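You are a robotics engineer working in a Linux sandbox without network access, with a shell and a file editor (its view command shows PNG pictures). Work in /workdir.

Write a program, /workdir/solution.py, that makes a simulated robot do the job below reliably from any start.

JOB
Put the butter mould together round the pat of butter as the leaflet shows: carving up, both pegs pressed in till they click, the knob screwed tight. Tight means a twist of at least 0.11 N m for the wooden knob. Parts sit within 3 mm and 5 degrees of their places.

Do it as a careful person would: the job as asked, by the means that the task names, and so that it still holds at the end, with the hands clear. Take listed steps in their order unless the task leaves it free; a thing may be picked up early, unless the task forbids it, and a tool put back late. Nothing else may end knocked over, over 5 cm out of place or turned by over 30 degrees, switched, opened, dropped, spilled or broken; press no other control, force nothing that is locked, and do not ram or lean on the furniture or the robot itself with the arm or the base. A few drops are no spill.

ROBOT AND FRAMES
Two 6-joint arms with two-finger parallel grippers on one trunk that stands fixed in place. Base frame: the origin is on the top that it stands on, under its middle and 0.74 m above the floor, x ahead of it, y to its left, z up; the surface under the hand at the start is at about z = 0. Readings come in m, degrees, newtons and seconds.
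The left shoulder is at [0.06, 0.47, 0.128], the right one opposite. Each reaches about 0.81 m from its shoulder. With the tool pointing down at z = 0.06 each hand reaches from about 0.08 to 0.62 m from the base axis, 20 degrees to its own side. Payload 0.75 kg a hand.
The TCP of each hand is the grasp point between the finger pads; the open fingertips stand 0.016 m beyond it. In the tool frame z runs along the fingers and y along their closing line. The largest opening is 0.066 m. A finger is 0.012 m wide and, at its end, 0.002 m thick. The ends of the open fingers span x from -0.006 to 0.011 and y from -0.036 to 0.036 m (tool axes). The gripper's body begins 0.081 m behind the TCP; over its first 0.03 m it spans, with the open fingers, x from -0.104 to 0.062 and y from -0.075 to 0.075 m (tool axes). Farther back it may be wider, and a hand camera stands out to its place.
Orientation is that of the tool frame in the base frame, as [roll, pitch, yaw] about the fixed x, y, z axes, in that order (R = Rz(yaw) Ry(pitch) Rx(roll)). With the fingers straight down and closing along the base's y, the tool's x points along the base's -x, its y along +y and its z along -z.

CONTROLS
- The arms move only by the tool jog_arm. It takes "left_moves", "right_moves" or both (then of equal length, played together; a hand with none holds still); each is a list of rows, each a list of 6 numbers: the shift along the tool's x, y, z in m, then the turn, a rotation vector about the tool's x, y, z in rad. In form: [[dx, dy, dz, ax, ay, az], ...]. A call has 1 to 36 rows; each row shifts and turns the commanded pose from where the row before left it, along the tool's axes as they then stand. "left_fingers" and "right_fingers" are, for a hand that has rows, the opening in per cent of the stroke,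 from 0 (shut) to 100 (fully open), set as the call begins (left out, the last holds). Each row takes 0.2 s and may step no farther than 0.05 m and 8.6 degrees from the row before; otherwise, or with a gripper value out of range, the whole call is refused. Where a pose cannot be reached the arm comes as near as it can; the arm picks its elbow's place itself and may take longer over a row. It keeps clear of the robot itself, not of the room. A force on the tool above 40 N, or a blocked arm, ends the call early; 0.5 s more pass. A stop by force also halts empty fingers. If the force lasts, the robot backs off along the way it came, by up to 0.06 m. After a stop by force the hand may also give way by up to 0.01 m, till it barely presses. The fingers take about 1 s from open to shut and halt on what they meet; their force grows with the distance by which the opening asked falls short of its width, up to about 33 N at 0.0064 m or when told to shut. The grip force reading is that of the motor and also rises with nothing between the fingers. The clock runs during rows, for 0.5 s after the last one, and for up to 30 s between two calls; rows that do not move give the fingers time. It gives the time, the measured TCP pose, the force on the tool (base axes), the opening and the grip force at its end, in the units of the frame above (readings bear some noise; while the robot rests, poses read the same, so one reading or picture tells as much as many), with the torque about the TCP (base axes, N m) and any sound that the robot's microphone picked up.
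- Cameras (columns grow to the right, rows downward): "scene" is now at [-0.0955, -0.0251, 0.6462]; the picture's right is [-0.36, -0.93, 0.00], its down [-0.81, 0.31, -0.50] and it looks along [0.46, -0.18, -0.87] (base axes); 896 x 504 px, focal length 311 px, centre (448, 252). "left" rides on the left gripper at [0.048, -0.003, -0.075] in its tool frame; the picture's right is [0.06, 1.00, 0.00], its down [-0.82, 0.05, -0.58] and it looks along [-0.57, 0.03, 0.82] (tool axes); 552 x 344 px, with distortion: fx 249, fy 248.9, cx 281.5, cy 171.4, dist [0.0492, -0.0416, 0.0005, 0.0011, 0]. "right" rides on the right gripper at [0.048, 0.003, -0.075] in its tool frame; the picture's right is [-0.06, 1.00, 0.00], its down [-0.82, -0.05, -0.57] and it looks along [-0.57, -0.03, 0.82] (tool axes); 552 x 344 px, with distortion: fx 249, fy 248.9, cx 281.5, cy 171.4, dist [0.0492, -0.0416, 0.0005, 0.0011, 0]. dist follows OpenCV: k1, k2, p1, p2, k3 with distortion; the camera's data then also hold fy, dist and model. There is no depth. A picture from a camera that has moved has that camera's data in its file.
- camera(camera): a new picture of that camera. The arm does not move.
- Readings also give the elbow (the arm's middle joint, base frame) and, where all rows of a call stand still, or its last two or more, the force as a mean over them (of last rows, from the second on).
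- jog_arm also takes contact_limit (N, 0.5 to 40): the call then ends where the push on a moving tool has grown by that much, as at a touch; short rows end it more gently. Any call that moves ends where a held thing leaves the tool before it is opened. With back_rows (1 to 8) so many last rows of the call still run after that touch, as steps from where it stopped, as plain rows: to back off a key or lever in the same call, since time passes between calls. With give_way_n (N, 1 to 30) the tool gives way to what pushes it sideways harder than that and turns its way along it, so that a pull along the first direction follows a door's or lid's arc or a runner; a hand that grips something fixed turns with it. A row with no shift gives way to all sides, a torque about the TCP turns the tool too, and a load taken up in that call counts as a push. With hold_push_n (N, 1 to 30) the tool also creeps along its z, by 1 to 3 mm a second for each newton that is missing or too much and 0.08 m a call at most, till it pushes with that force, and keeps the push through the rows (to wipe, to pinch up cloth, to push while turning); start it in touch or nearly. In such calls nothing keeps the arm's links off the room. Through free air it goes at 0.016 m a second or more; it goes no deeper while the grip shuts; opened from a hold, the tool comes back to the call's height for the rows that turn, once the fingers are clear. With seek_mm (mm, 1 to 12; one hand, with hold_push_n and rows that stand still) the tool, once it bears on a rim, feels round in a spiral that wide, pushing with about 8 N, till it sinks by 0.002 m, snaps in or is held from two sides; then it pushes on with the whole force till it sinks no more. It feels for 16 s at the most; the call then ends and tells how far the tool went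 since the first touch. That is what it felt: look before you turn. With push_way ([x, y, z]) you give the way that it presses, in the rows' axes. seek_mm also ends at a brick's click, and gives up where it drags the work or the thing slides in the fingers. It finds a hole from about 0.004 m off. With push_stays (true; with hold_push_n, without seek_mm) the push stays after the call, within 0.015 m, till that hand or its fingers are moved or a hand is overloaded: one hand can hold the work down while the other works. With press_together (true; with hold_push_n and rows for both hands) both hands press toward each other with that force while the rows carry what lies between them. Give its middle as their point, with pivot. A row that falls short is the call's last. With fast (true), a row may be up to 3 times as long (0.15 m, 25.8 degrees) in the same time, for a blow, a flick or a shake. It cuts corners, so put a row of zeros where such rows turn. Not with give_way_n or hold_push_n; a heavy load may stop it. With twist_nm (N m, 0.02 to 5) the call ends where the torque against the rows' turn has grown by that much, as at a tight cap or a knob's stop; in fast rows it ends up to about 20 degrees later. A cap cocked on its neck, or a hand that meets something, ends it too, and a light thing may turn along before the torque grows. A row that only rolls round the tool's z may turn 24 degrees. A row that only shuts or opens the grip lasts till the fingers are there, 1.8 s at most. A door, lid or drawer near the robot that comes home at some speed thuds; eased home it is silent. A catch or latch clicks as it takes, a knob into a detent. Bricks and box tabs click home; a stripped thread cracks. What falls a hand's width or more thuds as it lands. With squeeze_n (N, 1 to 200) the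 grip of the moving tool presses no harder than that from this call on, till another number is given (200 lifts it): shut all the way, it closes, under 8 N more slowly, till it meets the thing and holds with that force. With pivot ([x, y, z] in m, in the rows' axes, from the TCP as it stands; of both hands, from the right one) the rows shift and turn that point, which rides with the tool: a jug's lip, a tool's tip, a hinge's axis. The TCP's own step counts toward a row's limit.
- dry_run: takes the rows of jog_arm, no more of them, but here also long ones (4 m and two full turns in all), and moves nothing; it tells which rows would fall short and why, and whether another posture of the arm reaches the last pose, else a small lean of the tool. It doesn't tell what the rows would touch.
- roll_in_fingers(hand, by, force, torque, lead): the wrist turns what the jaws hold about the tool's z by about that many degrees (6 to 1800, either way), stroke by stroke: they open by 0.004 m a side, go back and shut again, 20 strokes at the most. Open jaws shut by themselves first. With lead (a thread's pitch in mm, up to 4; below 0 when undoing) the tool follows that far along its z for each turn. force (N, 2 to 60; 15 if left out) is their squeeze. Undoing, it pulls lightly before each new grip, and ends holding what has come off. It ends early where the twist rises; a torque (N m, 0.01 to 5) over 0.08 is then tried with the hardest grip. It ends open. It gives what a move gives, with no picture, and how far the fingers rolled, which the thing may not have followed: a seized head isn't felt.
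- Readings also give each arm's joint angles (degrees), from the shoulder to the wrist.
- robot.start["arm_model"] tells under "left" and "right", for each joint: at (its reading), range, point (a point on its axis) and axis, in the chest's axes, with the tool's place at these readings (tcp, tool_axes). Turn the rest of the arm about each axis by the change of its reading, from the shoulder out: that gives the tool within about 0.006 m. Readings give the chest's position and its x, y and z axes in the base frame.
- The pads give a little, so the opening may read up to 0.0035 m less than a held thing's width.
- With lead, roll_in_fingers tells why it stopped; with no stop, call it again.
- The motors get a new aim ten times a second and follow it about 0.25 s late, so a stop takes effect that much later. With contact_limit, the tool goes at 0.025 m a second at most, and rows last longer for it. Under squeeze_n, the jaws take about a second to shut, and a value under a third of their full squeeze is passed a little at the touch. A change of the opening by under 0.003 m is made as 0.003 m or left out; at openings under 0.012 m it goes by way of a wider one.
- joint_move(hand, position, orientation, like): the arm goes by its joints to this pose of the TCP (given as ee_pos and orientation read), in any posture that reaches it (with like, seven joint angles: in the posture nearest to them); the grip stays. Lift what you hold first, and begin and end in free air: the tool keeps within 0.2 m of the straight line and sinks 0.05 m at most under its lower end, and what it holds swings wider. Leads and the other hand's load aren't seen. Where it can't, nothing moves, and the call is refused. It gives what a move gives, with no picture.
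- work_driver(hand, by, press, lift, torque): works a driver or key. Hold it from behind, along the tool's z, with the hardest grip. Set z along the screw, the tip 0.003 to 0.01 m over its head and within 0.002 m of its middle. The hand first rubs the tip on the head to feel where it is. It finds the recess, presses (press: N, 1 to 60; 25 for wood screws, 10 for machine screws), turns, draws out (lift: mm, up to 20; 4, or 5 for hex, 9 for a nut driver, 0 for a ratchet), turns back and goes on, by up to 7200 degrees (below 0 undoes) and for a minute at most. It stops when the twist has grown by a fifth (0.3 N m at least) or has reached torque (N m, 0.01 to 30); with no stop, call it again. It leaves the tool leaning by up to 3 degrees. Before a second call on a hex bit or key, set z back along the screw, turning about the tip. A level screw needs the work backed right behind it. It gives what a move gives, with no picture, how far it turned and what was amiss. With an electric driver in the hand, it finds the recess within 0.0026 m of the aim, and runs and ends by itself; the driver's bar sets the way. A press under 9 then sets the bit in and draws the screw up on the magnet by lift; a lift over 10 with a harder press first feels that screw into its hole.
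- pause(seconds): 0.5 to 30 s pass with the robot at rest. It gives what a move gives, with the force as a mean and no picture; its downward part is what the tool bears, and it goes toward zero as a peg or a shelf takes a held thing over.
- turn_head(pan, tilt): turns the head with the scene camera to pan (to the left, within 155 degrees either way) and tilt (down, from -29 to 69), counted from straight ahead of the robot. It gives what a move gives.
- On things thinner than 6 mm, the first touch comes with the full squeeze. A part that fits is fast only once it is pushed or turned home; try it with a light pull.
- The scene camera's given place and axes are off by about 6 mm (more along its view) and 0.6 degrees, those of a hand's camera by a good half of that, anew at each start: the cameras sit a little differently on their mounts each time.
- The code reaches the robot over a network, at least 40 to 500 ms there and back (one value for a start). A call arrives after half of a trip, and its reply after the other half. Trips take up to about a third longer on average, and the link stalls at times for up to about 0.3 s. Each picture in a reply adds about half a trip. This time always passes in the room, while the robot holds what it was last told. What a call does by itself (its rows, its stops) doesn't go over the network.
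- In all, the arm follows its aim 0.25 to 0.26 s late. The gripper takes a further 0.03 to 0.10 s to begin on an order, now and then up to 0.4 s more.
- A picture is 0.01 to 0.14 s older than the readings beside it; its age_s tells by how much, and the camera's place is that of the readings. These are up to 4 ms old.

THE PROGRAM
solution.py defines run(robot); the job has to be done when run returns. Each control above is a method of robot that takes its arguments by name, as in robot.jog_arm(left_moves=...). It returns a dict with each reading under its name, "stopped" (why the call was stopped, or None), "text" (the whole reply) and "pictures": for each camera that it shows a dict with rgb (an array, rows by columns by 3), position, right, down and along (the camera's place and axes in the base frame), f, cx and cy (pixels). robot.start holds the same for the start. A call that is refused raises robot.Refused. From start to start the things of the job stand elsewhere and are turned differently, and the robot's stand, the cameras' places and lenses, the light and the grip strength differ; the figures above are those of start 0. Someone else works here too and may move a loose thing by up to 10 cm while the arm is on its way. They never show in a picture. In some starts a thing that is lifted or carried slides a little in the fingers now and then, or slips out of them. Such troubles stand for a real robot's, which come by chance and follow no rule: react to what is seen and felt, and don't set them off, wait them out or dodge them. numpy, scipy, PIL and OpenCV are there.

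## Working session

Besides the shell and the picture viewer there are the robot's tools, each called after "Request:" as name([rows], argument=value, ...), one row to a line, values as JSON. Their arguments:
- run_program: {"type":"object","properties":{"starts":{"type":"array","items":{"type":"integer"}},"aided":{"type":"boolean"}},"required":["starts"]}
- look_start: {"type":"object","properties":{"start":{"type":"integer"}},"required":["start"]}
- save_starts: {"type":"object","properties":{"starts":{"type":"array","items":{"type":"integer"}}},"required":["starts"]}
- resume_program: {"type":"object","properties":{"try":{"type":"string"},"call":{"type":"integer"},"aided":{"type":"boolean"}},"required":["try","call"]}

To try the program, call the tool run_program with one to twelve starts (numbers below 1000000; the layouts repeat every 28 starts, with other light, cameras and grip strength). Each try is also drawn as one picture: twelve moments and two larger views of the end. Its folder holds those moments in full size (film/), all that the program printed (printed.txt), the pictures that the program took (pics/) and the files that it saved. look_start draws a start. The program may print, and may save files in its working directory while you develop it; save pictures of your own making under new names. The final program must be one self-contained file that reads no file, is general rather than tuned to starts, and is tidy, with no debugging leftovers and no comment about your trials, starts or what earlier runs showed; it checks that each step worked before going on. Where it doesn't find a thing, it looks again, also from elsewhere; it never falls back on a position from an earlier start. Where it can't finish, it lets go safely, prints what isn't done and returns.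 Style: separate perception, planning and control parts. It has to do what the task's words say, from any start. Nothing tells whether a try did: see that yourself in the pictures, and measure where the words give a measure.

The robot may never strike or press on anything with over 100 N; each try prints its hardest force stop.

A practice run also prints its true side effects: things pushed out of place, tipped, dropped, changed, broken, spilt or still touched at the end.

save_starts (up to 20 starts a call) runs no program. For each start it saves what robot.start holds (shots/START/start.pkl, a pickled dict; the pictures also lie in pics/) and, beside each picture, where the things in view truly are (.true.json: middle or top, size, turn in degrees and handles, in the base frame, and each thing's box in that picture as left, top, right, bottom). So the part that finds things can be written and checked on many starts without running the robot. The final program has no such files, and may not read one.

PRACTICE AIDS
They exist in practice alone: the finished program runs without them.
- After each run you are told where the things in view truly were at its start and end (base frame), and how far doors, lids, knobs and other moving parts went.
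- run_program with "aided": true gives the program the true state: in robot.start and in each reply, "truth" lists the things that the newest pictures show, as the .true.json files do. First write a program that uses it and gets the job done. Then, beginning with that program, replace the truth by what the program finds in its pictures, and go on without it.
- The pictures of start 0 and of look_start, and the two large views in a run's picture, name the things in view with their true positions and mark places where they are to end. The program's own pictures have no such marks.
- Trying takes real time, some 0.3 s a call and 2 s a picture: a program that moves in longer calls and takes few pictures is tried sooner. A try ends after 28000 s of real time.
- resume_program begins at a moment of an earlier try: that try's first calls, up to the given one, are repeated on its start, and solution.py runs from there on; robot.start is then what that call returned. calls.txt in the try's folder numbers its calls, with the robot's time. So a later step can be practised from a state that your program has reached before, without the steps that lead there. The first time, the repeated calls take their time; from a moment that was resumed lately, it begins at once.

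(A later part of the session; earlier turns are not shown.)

```bash
cd /workdir && cat src/h_job.py
```

```text
class Mover:
    """Moves the arms about, takes parts, passes them on and lets them go."""

    def __init__(self, world, arms, observer, planner):
        self.world, self.arms, self.observer, self.planner = world, arms, observer, planner

    def go(self, arm, goal, **options):
        arm.follow(self.planner.path(arm, goal), **options)

    def park(self, arm):
        goal = frame(np.diag([-1.0, 1, -1]), [0.3, arm.kinematics.shoulder[1], 0.27])
        if self.world.board is None:
            arm.anchor()
            arm.follow(np.linspace(arm.kinematics.solve(arm.tool), arm.kinematics.solve(goal), 10))
        elif apart(arm.tool, goal)[0] > 0.03:
            self.go(arm, goal)

    def aim(self, arm, part, grasp):
        tool = self.planner.pick(arm, part, grasp)[1]
        if tool is None:
            raise Trouble(f"the {part.kind} cannot be gripped as planned")
        return tool

    def shut(self, arm, part, grasp, tool):
        """Shuts the fingers on the part; `tool` is the pose that they were sent to."""
        arm.part, arm.grip = part, inverse(arm.tool) @ part.pose
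        arm.taken = Grasp(inverse(part.pose) @ tool, grasp.width)
        arm.fingers(0, squeeze_n=BUTTER_SQUEEZE if part.kind == "butter" else 200)
        dbg("shut", arm.opening / MM, "miss", difference(inverse(arm.grip), arm.taken.tool) / spread(1, 1))
        if not arm.holds():
            arm.part = None
            arm.fingers(grasp.opening)
            raise Trouble(f"the fingers did not close on the {part.kind} as they should")
        part.holder = arm

    def fetch(self, arm, part, grasp):
        """Takes a part from where it lies and lifts it clear."""
        self.go(arm, self.planner.view(arm, part.pose[:3, 3], self.aim(arm, part, grasp)), opening=grasp.opening)
        guesses = None if part.racked else rests_near(part.shape, part.pose, self.world.board)
        self.observer.spot(arm, part, 16 * MM, 0.4, guesses)
        self.go(arm, backed(self.aim(arm, part, grasp), 0.035))
        for back in (0.012, 0):
            self.observer.spot(arm, part, 6 * MM, 0.5)
            tool = self.aim(arm, part, grasp)
            arm.settle(backed(tool, back), spread([1, 1, 2] if back else [0.8, 0.8, 1.2], 0.5), 3)
        self.shut(arm, part, grasp, tool)
        arm.reach(shifted(arm.tool, Z * (self.planner.lift_of(part, part.pose) + 0.01)))
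        part.racked = False
        if not arm.holds():
            raise Trouble(f"the {part.kind} did not stay in the fingers")
        self.observer.in_hand(arm)

    def let_go(self, arm):
        part = arm.part
        arm.trace([arm.tool])
        part.pose = arm.tool @ arm.grip
        arm.fingers(arm.taken.release)
        part.holder = None if part.holder is arm else part.holder
        arm.part = None
        arm.reach(backed(arm.tool, 0.035))

    def recover(self, arm):
        """After a mishap: finds out whether the hand still holds its part, and draws it clear."""
        arm.wait(1.5)
        part = arm.part
        if part and not arm.holds():
            arm.part = None
            part.holder = next((other for other in self.arms if other.part is part), None)
            part.doubted = True
        if arm.part:
            arm.reach(shifted(arm.tool, Z * self.planner.lift_of(part, arm.tool @ arm.grip)), 3 * MM)
            part.racked = False
        elif hand_clearance(arm.tool, arm.opening, self.planner.obstacles() + self.planner.beside(arm), 0.05) < 0.05:
            arm.reach(backed(arm.tool, 0.035))

    def hand_over(self, giver, taker, grasp):
        part = giver.part
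        pose = self.planner.meeting(giver, giver.grasp(), taker, grasp)[1]
        if pose is None:
            raise Trouble(f"the {part.kind} cannot be passed on")
        self.go(giver, pose @ inverse(giver.grip))
        self.observer.in_hand(giver, 8 * MM)
        part.pose = giver.tool @ giver.grip
        self.go(taker, backed(part.pose @ grasp.tool, 0.06), opening=grasp.opening + 6 * MM)
        for reach, back in ((12 * MM, 0.025), (5 * MM, 0)):
            self.observer.spot(taker, part, reach, 0.45)
            taker.settle(backed(part.pose @ grasp.tool, back), spread(1.2, 0.5), 3)
        self.shut(taker, part, grasp, part.pose @ grasp.tool)
        self.let_go(giver)
        if not taker.holds():
            raise Trouble(f"the {part.kind} did not stay in the fingers")
        self.park(giver)
        self.observer.in_hand(taker, 6 * MM)

    def put_down(self, arm, stop):
        """Stands the held part on the table."""
        if arm.part.shape.profile is not None:
            stop = self.planner.pick(arm, arm.part, arm.grasp(), stop)[1] @ arm.grip
        self.go(arm, shifted(stop, Z * 0.025) @ inverse(arm.grip))
        self.observer.in_hand(arm, 8 * MM)
        arm.reach(shifted(stop, -Z * 2 * MM) @ inverse(arm.grip), 3 * MM)
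        dbg("put down", difference(arm.tool @ arm.grip, stop) / spread(1, 1))
        self.let_go(arm)


class Fitter:
    """Brings a held part into its place in the mould. Places are poses in the base's frame."""

    def __init__(self, world, observer, planner, mover):
        self.world, self.observer, self.planner, self.mover = world, observer, planner, mover

    def standing(self, arm, place):
        """The held part's pose in its place's frame."""
        return inverse(self.world.base.pose @ place) @ arm.tool @ arm.grip

    def tool_for(self, arm, place, pose):
        return self.world.base.pose @ place @ pose @ inverse(arm.grip)

    def sight(self, arm, place, slack=3 * MM):
        if not arm.holds():
            raise Trouble(f"the {arm.part.kind} did not stay in the fingers")
        self.observer.sight(arm, self.planner.other(arm), slack)
        dbg("stands", difference(self.standing(arm, place), np.eye(4)) / spread(1, 1))
        return self.standing(arm, place)

    def hover(self, arm, seat):
        """Brings the held part over its seat and the free arm's camera to it; returns the part's place."""
        planner, part = self.planner, arm.part
        place = planner.put(arm, part, arm.grasp(), seat)[1]
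        if place is None:
            raise Trouble(f"the {part.kind} cannot be put in as it is held")
        poses = [frame(position=Z * ENTRY[part.kind]), np.eye(4)]
        for mouth in MOUTHS[part.kind][:1]:
            poses[:0] = [mouth.pose(planner.corners(arm, inverse(arm.grip), place, mouth)[0][1], 0)]
        tools = [self.tool_for(arm, place, pose) for pose in poses]
        self.mover.go(arm, shifted(tools[0], Z * HOVER))
        self.mover.go(planner.other(arm), planner.watch(arm, tools), opening=FULL_OPENING)
        self.sight(arm, place, 12 * MM)
        return place

    def feed(self, arm, place, poses, step=1.5):
        """Takes the held part slowly through poses in its place's frame."""
        tools = [self.tool_for(arm, place, pose) for pose in poses]
        arm.trace([tool for a, b in zip(tools, tools[1:]) for tool in line(a, b, step * MM, 1.5 * DEG)])

    def enter(self, arm, place, mouth):
        """Feeds the held part into an opening, corner first."""
        signs = self.planner.corners(arm, inverse(arm.grip), place, mouth)[0][1]
        for dip in np.array([2, 2.6, 1.5, 2, 3, 1.2]) * MM:
            arm.reach(self.tool_for(arm, place, mouth.pose(signs, -5 * MM)), 3 * MM)
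            self.sight(arm, place)
            start = mouth.pose(signs, -3 * MM)
            arm.settle(self.tool_for(arm, place, start), spread([1.2, 1.2, 1], 0.6), 3)
            for poses in mouth.way_in(signs, dip):
                self.feed(arm, place, [start] + poses)
                start = poses[-1]
                dbg("read sunk", mouth.sunk(signs, self.standing(arm, place)) / MM)
                sunk, wanted = mouth.sunk(signs, self.sight(arm, place)), min(mouth.sunk(signs, start), mouth.height)
                dbg("sunk", sunk / MM, "of", wanted / MM)
                if sunk < max(0.45 * wanted, wanted - 4 * MM):
                    break
            else:
                return
            arm.reach(shifted(arm.tool, Z * (sunk + 5 * MM)), 3 * MM)
        raise Trouble(f"the {arm.part.kind} finds no way in")

    def lay_on(self, arm, place):
        """Lowers the held part squarely on to its place."""
        arm.reach(self.tool_for(arm, place, at(0, 0, 5)), 3 * MM)
        self.sight(arm, place)
        arm.settle(self.tool_for(arm, place, at(0, 0, 3)), spread([0.6, 0.6, 1.2], 0.5))
        self.feed(arm, place, [at(0, 0, 3), at(0, 0, -2)], 1)

    def drop_into(self, arm, place, rim, depth, lift):
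        """Feeds the held peg straight into a hole; heights are over its place, in millimetres."""
        for x, y in [(0, 0), (0, 0), (1, 0), (-1, 0), (0, 1), (0, -1), (1, 1), (-1, -1)]:
            arm.reach(self.tool_for(arm, place, at(0, 0, rim + lift)), 3 * MM)
            self.sight(arm, place, 5 * MM)
            arm.settle(self.tool_for(arm, place, at(x, y, rim + 3.5)), spread([0.7, 0.7, 1.5], 0.5), 3)
            self.feed(arm, place, [at(x, y, rim + 3.5), at(x, y, rim - depth)])
            height = self.standing(arm, place)[2, 3] / MM
            dbg("peg", (x, y), difference(self.standing(arm, place), np.eye(4)) / spread(1, 1), arm.force)
            if height < rim - 0.45 * depth:
                return
        raise Trouble("the peg finds no way in")

    def press_home(self, arm, place):
        """Pushes on the peg's head with the shut fingertips till it clicks."""
        rotation, top = arm.tool[:3, :3], (self.world.base.pose @ place)[:3, 3]
        tips = np.array([FINGER_TIP, FINGER_HEEL]) * [1, 0, 1] @ rotation.T
        head = frame(rotation, top - np.average(tips, 0, np.exp((tips[:, 2].min() - tips[:, 2]) / (1.5 * MM))))
        arm.reach(shifted(head, Z * 0.025))
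        arm.fingers(0)
        arm.settle(shifted(head, Z * 8 * MM), spread([1, 1, 1.5], 0.5))
        arm.reach(shifted(head, Z * 3.5 * MM), 2 * MM)
        for force in range(9, 31, 3):
            arm.press(shifted(head, Z * 3.5 * MM), [force - 4.5, force - 3, force - 1.5, force][2 * (force > 9):])
            dbg("press", force, arm.force, difference(arm.tool, head) / spread(1, 1), arm.heard)
            if arm.clicked():
                break
        arm.reach(shifted(head, Z * 0.03))

    def check(self, arm, part, place):
        """Makes sure that a part that has been let go sits in its place."""
        self.observer.inspect(arm, self.planner.other(arm), part, place)
        miss = difference(inverse(self.world.base.pose @ place) @ part.pose, np.eye(4))
        dbg("SEATED", part.kind, miss / spread(1, 1))
        part.seat = inverse(self.world.base.pose) @ part.pose if part.kind in ("butter", "plate") else place
        part.pose = self.world.base.pose @ part.seat

    def fit(self, arm, seat):
        part = arm.part
        place = self.hover(arm, seat)
        arm.heard = ""
        for mouth in MOUTHS[part.kind]:
            self.enter(arm, place, mouth)
        if part.kind == "end":
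            arm.reach(self.tool_for(arm, place, at(0, 0, -2)), 3 * MM)
        elif part.kind == "butter":
            self.lay_on(arm, place)
        elif part.kind == "peg":
            self.drop_into(arm, place, 81, 8, 6)
            self.drop_into(arm, place, 13, 10, 32)
        self.mover.let_go(arm)
        if part.kind == "peg" and not arm.clicked():
            self.press_home(arm, place)
        self.check(arm, part, place)


class Job:
    """Takes the steps of the leaflet in turn."""

    ATTEMPTS = 3

    # Tilt, lean and spin of the hand for the views that calibrate an arm.
    CALIBRATION_VIEWS = [(15, 0, 0), (35, -20, 50), (5, 20, 110), (30, 22, -50), (10, -22, -110), (45, 0, 0),
                         (0, 0, 50), (25, 0, -25)]

    def __init__(self, robot):
        self.robot, self.world = robot, World()
        self.arms = [Arm(robot, "left"), Arm(robot, "right")]
        self.observer, self.planner = Observer(self.world, self.arms), Planner(self.world, self.arms)
        self.mover = Mover(self.world, self.arms, self.observer, self.planner)
        self.fitter = Fitter(self.world, self.observer, self.planner, self.mover)

    def survey(self):
        """Looks over the table, from other places too as long as a part is missing."""
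        for arm in self.arms:
            self.mover.park(arm)
        for pan in (0, 25, -25):
            self.robot.turn_head(pan=pan, tilt=58)
            self.observer.take_stock(self.observer.scene(self.robot.camera(camera="scene")["pictures"]["scene"]))
            if all(part.pose is not None for part in self.world.parts):
                return

    def calibrate(self):
        world, start = self.world, self.robot.start
        surveyed = world.base.pose = levelled(world.base.pose, BASE_TOP)
        for arm in self.arms:
            arm.calibration.fit_mount([(start["pictures"][arm.name], start[arm.name + "_opening"])])
            for view in self.CALIBRATION_VIEWS:
                goal = aimed(arm, world.base.pose[:3, 3], *view, 0.26)
                if strain(arm, goal) < 6 and len(arm.calibration.views) < 6:
                    self.mover.go(arm, goal)
                    self.observer.calibration_view(arm, surveyed)
            self.mover.park(arm)
        world.move_all(world.base.pose @ inverse(surveyed))

    def take(self, kind):
        """Gets a part into the hand that will seat it; returns that arm and the seat."""
        for _ in range(3):
            parts = [arm.part for arm in self.arms if arm.part]
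            if not parts:
                self.survey()
                parts = [part for part in self.world.of_kind(kind) if part.seat is None and part.pose is not None]
            if not parts:
                raise Trouble(f"the {kind} is nowhere to be seen")
            route = self.planner.route(parts, self.world.open_seats(kind))
            dbg("ROUTE", kind, route.cost, *[f"{a.name} {g.tool[2, 2]:.2f}" for a, g in route.holds], route.stop is not None)
            arm, grasp = route.holds[0]
            if not arm.part:
                self.mover.fetch(arm, route.part, grasp)
            for taker, grasp in route.holds[1:]:
                self.mover.hand_over(arm, taker, grasp)
                arm = taker
            if route.stop is None:
                return arm, route.seat
            self.mover.put_down(arm, route.stop)
        raise Trouble(f"the {kind} does not get any nearer to its place")

    def step(self, kind):
        """Seats one part of this kind, in several attempts if need be."""
        for _ in range(self.ATTEMPTS):
            try:
                return self.fitter.fit(*self.take(kind))
            except Trouble as trouble:
                print(f"Mishap: {trouble}.")
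                dbg("MISHAP", trouble)
                for arm in self.arms:
                    self.mover.recover(arm)
        raise Trouble(f"the {kind} could not be put in")
```

```bash
cd /workdir && cat src/g_arm.py
```

```text
# ======================================================================
# Control
# ======================================================================

BUTTER_SQUEEZE = 4.5


class Arm:
    """Moves one arm. Poses given to it are true ones; `read` and `command` are as the motors count."""

    # How far each joint sags and how far its friction holds it back: by itself, and for a metre of lever.
    SAG = np.array([[0, -0.33, 0.55, 0, -0.1, 0], [0, 2.67, 0, 2.5, 2, 0]]) * DEG
    DRAG = np.array([[0.18, 0, 0.35, 0.17, 0.18, 0.17], [0, 1.6, 0, 0, 0, 0]]) * DEG
    # How far each joint gives for a newton metre.
    GIVE = np.array([0.23, 0.23, 0.15, 0.95, 0.95, 0.95]) * DEG

    def __init__(self, robot, name):
        self.robot, self.name = robot, name
        self.kinematics = Kinematics([0.06, 0.47 if name == "left" else -0.47, 0.128])
        self.calibration = Calibration(name, self.kinematics)
        self.part = self.grip = self.taken = self.picture = None
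        self.heard = ""
        self.trim, self.bias = np.zeros(6), np.eye(4)
        self.note(robot.start)
        self.command = self.read

    def note(self, reply):
        rotation = Rotation.from_euler("xyz", reply[self.name + "_orientation"], degrees=True).as_matrix()
        self.read = frame(rotation, reply[self.name + "_ee_pos"]) @ self.bias
        self.opening = reply[self.name + "_opening"]
        self.force = np.array(reply[self.name + "_wrist_force"])
        self.heard += reply.get("heard") or ""
        return reply

    @property
    def tool(self):
        return self.kinematics.forward(self.calibration.true_angles(self.read))

    def as_read(self, tool):
        return self.kinematics.forward(self.calibration.read_angles(self.kinematics.solve(tool)))

    def holds(self):
        """Whether the fingers stand as far apart as the part that they were shut on is wide."""
        return self.part is not None and -4.5 * MM < self.opening - self.taken.width < 2.5 * MM

    def clicked(self):
        return "snap" in self.heard or "click" in self.heard

    def grasp(self):
        return Grasp(inverse(self.grip), self.taken.width)

    def centred_grip(self):
        """The grip as the pads allow it: the part may have slid along them and swung about their closing line."""
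        motion = self.grip @ self.taken.tool
        swing = turn(Y * (turn_vector(motion[:3, :3]) @ Y))
        return frame(swing, (carry(motion, PADS[None])[0]) * [1, 0, 1] - swing @ PADS) @ inverse(self.taken.tool)

    def look(self):
        picture = Picture(self.robot.camera(camera=self.name)["pictures"][self.name])
        read = picture.pose @ inverse(self.calibration.read_mount)
        gap = difference(inverse(self.read) @ read, np.eye(4))
        if np.all(np.abs(gap) < spread(2, 0.5)):
            self.bias = nudged(self.bias, 0.25 * gap)
        self.read = read
        picture.pose = self.tool @ self.calibration.mount
        picture.mask_fingers(self.tool, self.opening)
        if self.calibration.board_redness is not None:
            picture.mark_warm(self.calibration.board_redness)
        self.picture = picture if self.opening > FULL_OPENING - 2 * MM else self.picture
        return picture

    def jog(self, poses, opening=None, **options):
        """Commands the poses, one for each row."""
        if opening is not None:
            options[self.name + "_fingers"] = float(np.clip(100 * opening / FULL_OPENING, 0, 100))
        poses = [pose for a, b in zip([self.command] + poses, poses) for pose in line(a, b, 0.048, 8.4 * DEG)]
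        for first in range(0, len(poses), 36):
            chain = [self.command] + poses[first:first + 36]
            steps = [inverse(a) @ b for a, b in zip(chain, chain[1:])]
            options[self.name + "_moves"] = [np.r_[s[:3, 3], turn_vector(s[:3, :3])].tolist() for s in steps]
            reply = self.note(self.robot.jog_arm(**options))
            self.command = chain[-1]
            if reply["stopped"]:
                self.command = self.read @ inverse(self.bias)
                break
        return reply

    def wait(self, seconds):
        return self.note(self.robot.pause(seconds=seconds))

    def anchor(self):
        """Commands the present pose outright, so that the command is known again."""
        self.command = self.led(self.kinematics.solve(self.read), 0)
        orientation = Rotation.from_matrix(self.command[:3, :3]).as_euler("xyz", degrees=True)
        return self.note(self.robot.joint_move(hand=self.name, position=self.command[:3, 3].tolist(),
                                               orientation=orientation.tolist()))

    def led(self, q, way, push=0):
        """The command that brings the joints to q against their weight, their friction and a downward push."""
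        levers = self.kinematics.levers(q)
        lead = way * (self.DRAG[0] + self.DRAG[1] * np.abs(levers)) - self.SAG[0] - self.SAG[1] * levers
        lead += push * self.GIVE * levers
        return self.kinematics.forward(q + lead + self.trim) @ inverse(self.bias)

    def run(self, postures, **options):
        """Goes through the postures, given as the motors count them, one for each row."""
        postures = np.array([self.kinematics.solve(self.read), *postures])
        ways = np.tanh(np.diff(postures, axis=0) / (0.04 * DEG))
        poses = [self.led(q, way) for q, way in zip(postures[1:], ways)]
        reply = self.jog(poses + [poses[-1], self.led(postures[-1], 0)], **options)
        if reply["stopped"]:
            self.anchor()
            raise Trouble(f"the {self.name} arm was stopped: {reply['stopped']}")
        return reply

    def follow(self, postures, speed=1.0, **options):
        """Goes through the true postures, gently at both ends."""
        postures = np.array([self.calibration.read_angles(q) for q in postures])
        poses = [self.kinematics.forward(q) for q in postures]
        efforts = [max(np.divide(apart(a, b), [0.035, 6.5 * DEG])) + 1e-6 for a, b in zip(poses, poses[1:])]
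        along = np.cumsum([0] + efforts) / speed
        marks = [0]
        while marks[-1] < along[-1]:
            marks.append(marks[-1] + min(1, 0.2 + 0.7 * marks[-1], 0.15 + 0.45 * (along[-1] - marks[-1])))
        marks = np.array(marks[1:]) * along[-1] / marks[-1]
        return self.run(np.array([np.interp(marks, along, angles) for angles in postures.T]).T, **options)

    def trace(self, tools, **options):
        """Takes the tool through the true poses, one for each row."""
        return self.run([self.calibration.read_angles(self.kinematics.solve(tool)) for tool in tools], **options)

    def reach(self, goal, step=5 * MM, **options):
        """Goes straight to a goal close by."""
        return self.trace(line(self.tool, goal, step), **options)

    def settle(self, goal, within=spread([0.8, 0.8, 1.2], 0.3), tries=4):
        """Goes to the goal, and again till the tool rests there."""
        for _ in range(tries):
            self.reach(goal)
            miss = difference(goal, self.tool)
            dbg("settle", miss / spread(1, 1))
            if np.all(np.abs(miss) < within):
                return True
            if np.linalg.norm(miss[:3]) > 7 * MM:
                raise Trouble(f"something is in the way of the {self.name} arm")
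            self.trim += 0.4 * (self.kinematics.solve(goal) - self.kinematics.solve(self.tool))
        return False

    def press(self, tool, forces):
        """Pushes straight down at this pose, with one of the forces for each row."""
        q = self.calibration.read_angles(self.kinematics.solve(tool))
        return self.jog([self.led(q, 0, force) for force in forces])

    def fingers(self, opening, **options):
        return self.jog([self.command], opening, **options)
```

```bash
cd /workdir && cat src/d_world.py src/e_observer.py
```

```text
class Part:
    """What is known of a part: where it is, and whether it is in a rack, in a hand or in its seat."""

    def __init__(self, kind, pose=None, racked=False):
        self.kind, self.shape, self.pose, self.racked = kind, SHAPES[kind], pose, racked
        self.seat = self.holder = None
        self.doubted = False


class World:
    """The things on the table as last seen."""

    LOOSE = ("base", "butter", "plate", "block", "yoke", "yoke", "knob")

    def __init__(self):
        self.board = None
        self.parts = [Part(kind) for kind in self.LOOSE]
        self.parts += [Part(kind, racked=True) for kind in RACKED for _ in RACKED[kind]]
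        self.base = self.parts[0]

    def of_kind(self, kind):
        return [part for part in self.parts if part.kind == kind]

    def loose(self):
        """The parts that lie about by themselves."""
        return [part for part in self.parts if part.seat is None and part.holder is None and not part.racked]

    def set_board(self, pose):
        self.board = levelled(pose, BOARD_TOP)
        for kind in RACKED:
            for part, place in zip(self.of_kind(kind), RACKED[kind]):
                if part.racked:
                    part.pose = self.board @ place

    def move_base(self, pose):
        """Takes the seated parts along."""
        self.base.pose = pose
        for part in self.parts:
            if part.seat is not None:
                part.pose = pose @ part.seat

    def move_all(self, motion):
        """Moves all but the base."""
        self.board = motion @ self.board
        for part in self.parts[1:]:
            part.pose = motion @ part.pose

    def mould(self):
        """The base with the boards that are seated in it as one shape, and the parts that make it up."""
        parts = [part for part in self.parts if part.seat is not None and part.kind in ("block", "side", "end")]
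        return Group([(self.base.shape, np.eye(4))] + [(part.shape, part.seat) for part in parts]), [self.base] + parts

    def open_seats(self, kind):
        return [seat for seat in SEATS[kind] if all(apart(part.seat, seat)[0] > 0.02 for part in self.of_kind(kind)
                                                    if part.seat is not None)]

    def things(self, *but):
        """Shapes and poses of all that stands on the table."""
        return ([(SHAPES["board"], self.board), (LEAFLET[0], self.board @ LEAFLET[1])]
                + [(part.shape, part.pose) for part in self.parts
                   if part.pose is not None and part.holder is None and part not in but])


def levelled(pose, height):
    return frame(turn(Z * np.arctan2(pose[1, 0], pose[0, 0])), [pose[0, 3], pose[1, 3], height])


class Calibration:
    """How an arm's true joint angles and its camera's true mount differ from the readings."""

    MOUNTS = {"left": frame(turn([-0.4901, -0.4604, 1.4583]), [0.0478, -0.0028, -0.0743]),
              "right": frame(turn([-0.4695, -0.4968, 1.5731]), [0.048, 0.0031, -0.0744])}
    PRIOR = np.array([2.5] * 6 + [0.7] * 3) * DEG

    def __init__(self, name, kinematics):
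        self.kinematics = kinematics
        self.read_mount = self.mount = self.MOUNTS[name]
        self.terms = np.zeros(9)
        self.views = []
        self.board_redness = None

    def error(self, q, terms=None):
        """True less read angles: an offset for each joint, and a sag for the three that carry weight."""
        terms = self.terms if terms is None else terms
        upper, fore, hand = np.sin(np.cumsum([q[1] + Kinematics.BEND, q[2] - Kinematics.BEND, q[4]]))
        sag = terms[6:] * [upper + 0.6 * fore + 0.2 * hand - 1, fore + 0.4 * hand - 1, hand]
        return terms[:6] + [0, sag[0], sag[1], 0, sag[2], 0]

    def true_angles(self, read_pose, terms=None):
        q = self.kinematics.solve(read_pose)
        return q + self.error(q, terms)

    def read_angles(self, q):
        return q - self.error(q - self.error(q))

    def fit_mount(self, shots):
        """Finds the camera's place on the hand from pictures of the fingers at given openings."""
        prior, poses = weights(spread(3, 0.25)), []
        for data, opening in shots:
            picture = Picture(data)
            picture.pose = self.read_mount
            grid = pose_grid(np.eye(4), [span(9 * MM, MM)] * 3)
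            fit = best_fit(picture, finger_shape(opening), grid, prior)
            if fit.quality > 0.5:
                poses.append((fit.information + prior, difference(fit.pose, np.eye(4))))
        if not poses:
            return False
        change = np.linalg.solve(sum(w for w, _ in poses), sum(w @ x for w, x in poses))
        self.mount = inverse(nudged(np.eye(4), change)) @ self.read_mount
        return True


def fit_joints(calibrations, base):
    """Fits the arms' joint errors and the base's pose to all views of the base; returns that pose."""
    def base_pose(x):
        return nudged(base, np.r_[x[-3:-1], 0, 0, 0, x[-1]])

    def misses(x):
        out = [x[-3:] / [0.01, 0.01, 2 * DEG]]
        for calibration, terms in zip(calibrations, x[:-3].reshape(-1, 9)):
            out.append(terms / calibration.PRIOR)
            for read_pose, seen in calibration.views:
                tool = calibration.kinematics.forward(calibration.true_angles(read_pose, terms))
                out.append(difference(tool @ calibration.mount @ seen, base_pose(x)) / spread(0.7, 0.15))
        return np.concatenate(out)

    guess = np.r_[np.concatenate([c.terms for c in calibrations]), np.zeros(3)]
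    x = least_squares(misses, guess, x_scale=0.01).x
    x = least_squares(misses, x, x_scale=0.01, loss="cauchy", f_scale=3).x
    for calibration, terms in zip(calibrations, x[:-3].reshape(-1, 9)):
        calibration.terms = terms
    return base_pose(x)


class Observer:
    """Keeps the world up to date from the cameras' pictures."""

    # The least merit of a part found in a survey, and the least quality of a fit that is believed.
    FOUND, SEEN = 0.6, 0.55

    def __init__(self, world, arms):
        self.world, self.arms = world, arms

    def hands(self, looker):
        """The other hand and what it holds, as things that hide others from an arm's camera."""
        return [thing for arm in self.arms if arm is not looker for thing in
                [hand_at(arm.tool, arm.opening)] + ([(arm.part.shape, arm.tool @ arm.grip)] if arm.part else [])]

    # ---- the whole table

    def scene(self, data):
        """A survey of the scene camera's picture, with the camera's pose set right by the work board."""
        picture = Picture(data)
        survey = Survey(picture)
        seen = survey.board().pose
        if self.world.board is None:
            self.world.set_board(seen)
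        picture.pose = self.world.board @ inverse(seen) @ picture.pose
        return survey

    def take_stock(self, survey):
        """Confirms where the loose parts lie, and looks for those that are not there."""
        world, doubted = self.world, []
        for part in world.loose():
            if part.pose is not None:
                others = world.things(part)
                core = carry(part.pose, part.shape.core)
                fit = survey.near(part.shape, part.pose, survey.likeness(part.kind, others), others)
                dbg("confirm", part.kind, fit.quality, difference(fit.pose, part.pose) / spread(1, 1))
                if survey.picture.in_sight(core, others).mean() < 0.5:
                    continue
                if fit.quality > self.FOUND and apart(fit.pose, part.pose)[0] < 6 * MM:
                    continue
            doubted.append(part)
        for part in doubted:
            part.pose = None
        for part in doubted:
            fit = survey.find(part.kind, world.board, world.things())
            dbg("find", part.kind, fit.quality, fit.pose is not None and difference(fit.pose, np.eye(4)) / spread(1, 1))
            if fit.quality > self.FOUND:
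                part.pose = fit.pose

    def calibration_view(self, arm, surveyed):
        """Looks at the base and learns from it how the arm's readings are off."""
        world, calibration = self.world, arm.calibration
        picture = arm.look()
        grid = pose_grid(world.base.pose, [span(0.048, 0.004)] * 2 + [span(0.012, 0.012)],
                         np.outer(span(9 * DEG, 3 * DEG), Z))
        fit = best_fit(picture, world.base.shape, grid, weights(spread(20, 5)), world.things(world.base), 3, 5)
        dbg("calibrate", arm.name, fit.quality, difference(fit.pose, world.base.pose) / spread(1, 1))
        if fit.quality > 0.5:
            calibration.board_redness = picture.board_redness(world.board, world.things())
            calibration.views.append((arm.read, inverse(picture.pose) @ fit.pose))
            world.base.pose = fit_joints([each.calibration for each in self.arms], surveyed)

    # ---- one part

    def spot(self, arm, part, reach, least, guesses=None):
        """Measures a part that should lie within `reach` of where it was last seen."""
        picture, fits, step = arm.look(), [], max(1.5 * MM, reach / 8)
        twist = [0] if part.shape.profile is not None else span(reach / MM * 0.5 * DEG, step / MM * DEG)
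        others = self.world.things(part) + [thing for thing in self.hands(arm) if thing[0] is not part.shape]
        for guess in guesses or [part.pose]:
            grid = pose_grid(guess, [span(reach, step)] * 2 + [span(4 * MM * bool(part.holder), 2 * MM)],
                             np.outer(twist, Z))
            fits.append(best_fit(picture, part.shape, grid, weights(spread([8, 8, 3], [1.5, 1.5, 6])), others,
                                 step / MM))
        fit = max(fits, key=lambda f: f.quality)
        dbg("spot", part.kind, fit.quality, fit.count, difference(fit.pose, part.pose) / spread(1, 1))
        if fit.quality < least:
            raise Trouble(f"the {part.kind} is not where it was")
        part.pose = fit.pose

    def in_hand(self, arm, slack=3 * MM):
        """Measures how the held part sits in the fingers."""
        picture = arm.look()
        fit = fit_held(picture, arm.part.shape, arm.tool, arm.centred_grip(), slack,
                       self.world.things() + self.hands(arm))
        dbg("held", fit.quality, fit.count, difference(inverse(arm.tool) @ fit.pose, arm.grip) / spread(1, 1))
        if fit.quality > self.SEEN:
            arm.grip = inverse(arm.tool) @ fit.pose

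    # ---- a part and the mould

    def fit_mould(self, picture, others):
        mould, members = self.world.mould()
        grid = pose_grid(self.world.base.pose, [span(8 * MM, 2 * MM)] * 2 + [span(3 * MM, 3 * MM)],
                         np.outer(span(2 * DEG, DEG), Z))
        return best_fit(picture, mould, grid, weights(spread([5, 5, 3], [1, 1, 2])),
                        self.world.things(*members) + others, 2)

    def combine(self, part, pose, prior, fits):
        """Moves the base to where both hands' cameras see it, and returns the part's pose then.

        `fits` holds the mould's and the part's fit for each camera, that of the working hand first.
        """
        dbg("fits", *[f"{fit.quality:.2f}/{fit.count}" for pair in fits for fit in pair])
        for name, pair in zip(("mould", part.kind), zip(*fits)):
            if max(fit.quality for fit in pair) < self.SEEN:
                raise Trouble(f"the {name} is not to be seen where it should be")
        base, pose = fuse([levelled(self.world.base.pose, BASE_TOP), pose],
                          [weights(spread([5, 5, 2], [0.7, 0.7, 2])), prior],
                          list(zip(fits, (spread(0.01, 0.01), spread(3, 0.7)))))
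        dbg("base", difference(base, self.world.base.pose) / spread(1, 1))
        self.world.move_base(base)
        return pose

    def sight(self, arm, watcher, slack=3 * MM):
        """Measures the held part against the mould."""
        part, pictures, fits = arm.part, [arm.look(), watcher.look()], []
        tool, grip = arm.tool, arm.centred_grip()
        for picture, hand in zip(pictures, ([], [hand_at(tool, arm.opening)])):
            fits.append([self.fit_mould(picture, hand + [(part.shape, tool @ grip)]),
                         fit_held(picture, part.shape, tool, grip, slack + 2 * MM * len(hand),
                                  self.world.things() + hand)])
        prior = grip_prior(tool, tool @ grip, spread([4, 0.5, 4], [0.7, 6, 0.7]))
        grip = inverse(tool) @ self.combine(part, tool @ grip, prior, fits)
        dbg("grip", difference(grip, arm.grip) / spread(1, 1))
        arm.grip = grip

    def inspect(self, arm, watcher, part, place):
        """Measures a part that has been let go at a place in the mould."""
        world, fits = self.world, []
        for looker in (arm, watcher):
            picture, hands = looker.look(), self.hands(looker)
            mould = self.fit_mould(picture, hands + [(part.shape, world.base.pose @ place)])
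            base = mould.pose if mould.quality > self.SEEN else world.base.pose
            grid = pose_grid(base @ place, [span(3 * MM, 1.5 * MM)] * 2 + [span(6 * MM, 1.5 * MM) + 3 * MM])
            fits.append([mould, best_fit(picture, part.shape, grid, weights(spread([2, 2, 3], 2)),
                                         world.things(part) + hands)])
        part.pose = self.combine(part, world.base.pose @ place, weights(spread([2, 2, 4], 2)), fits)
```

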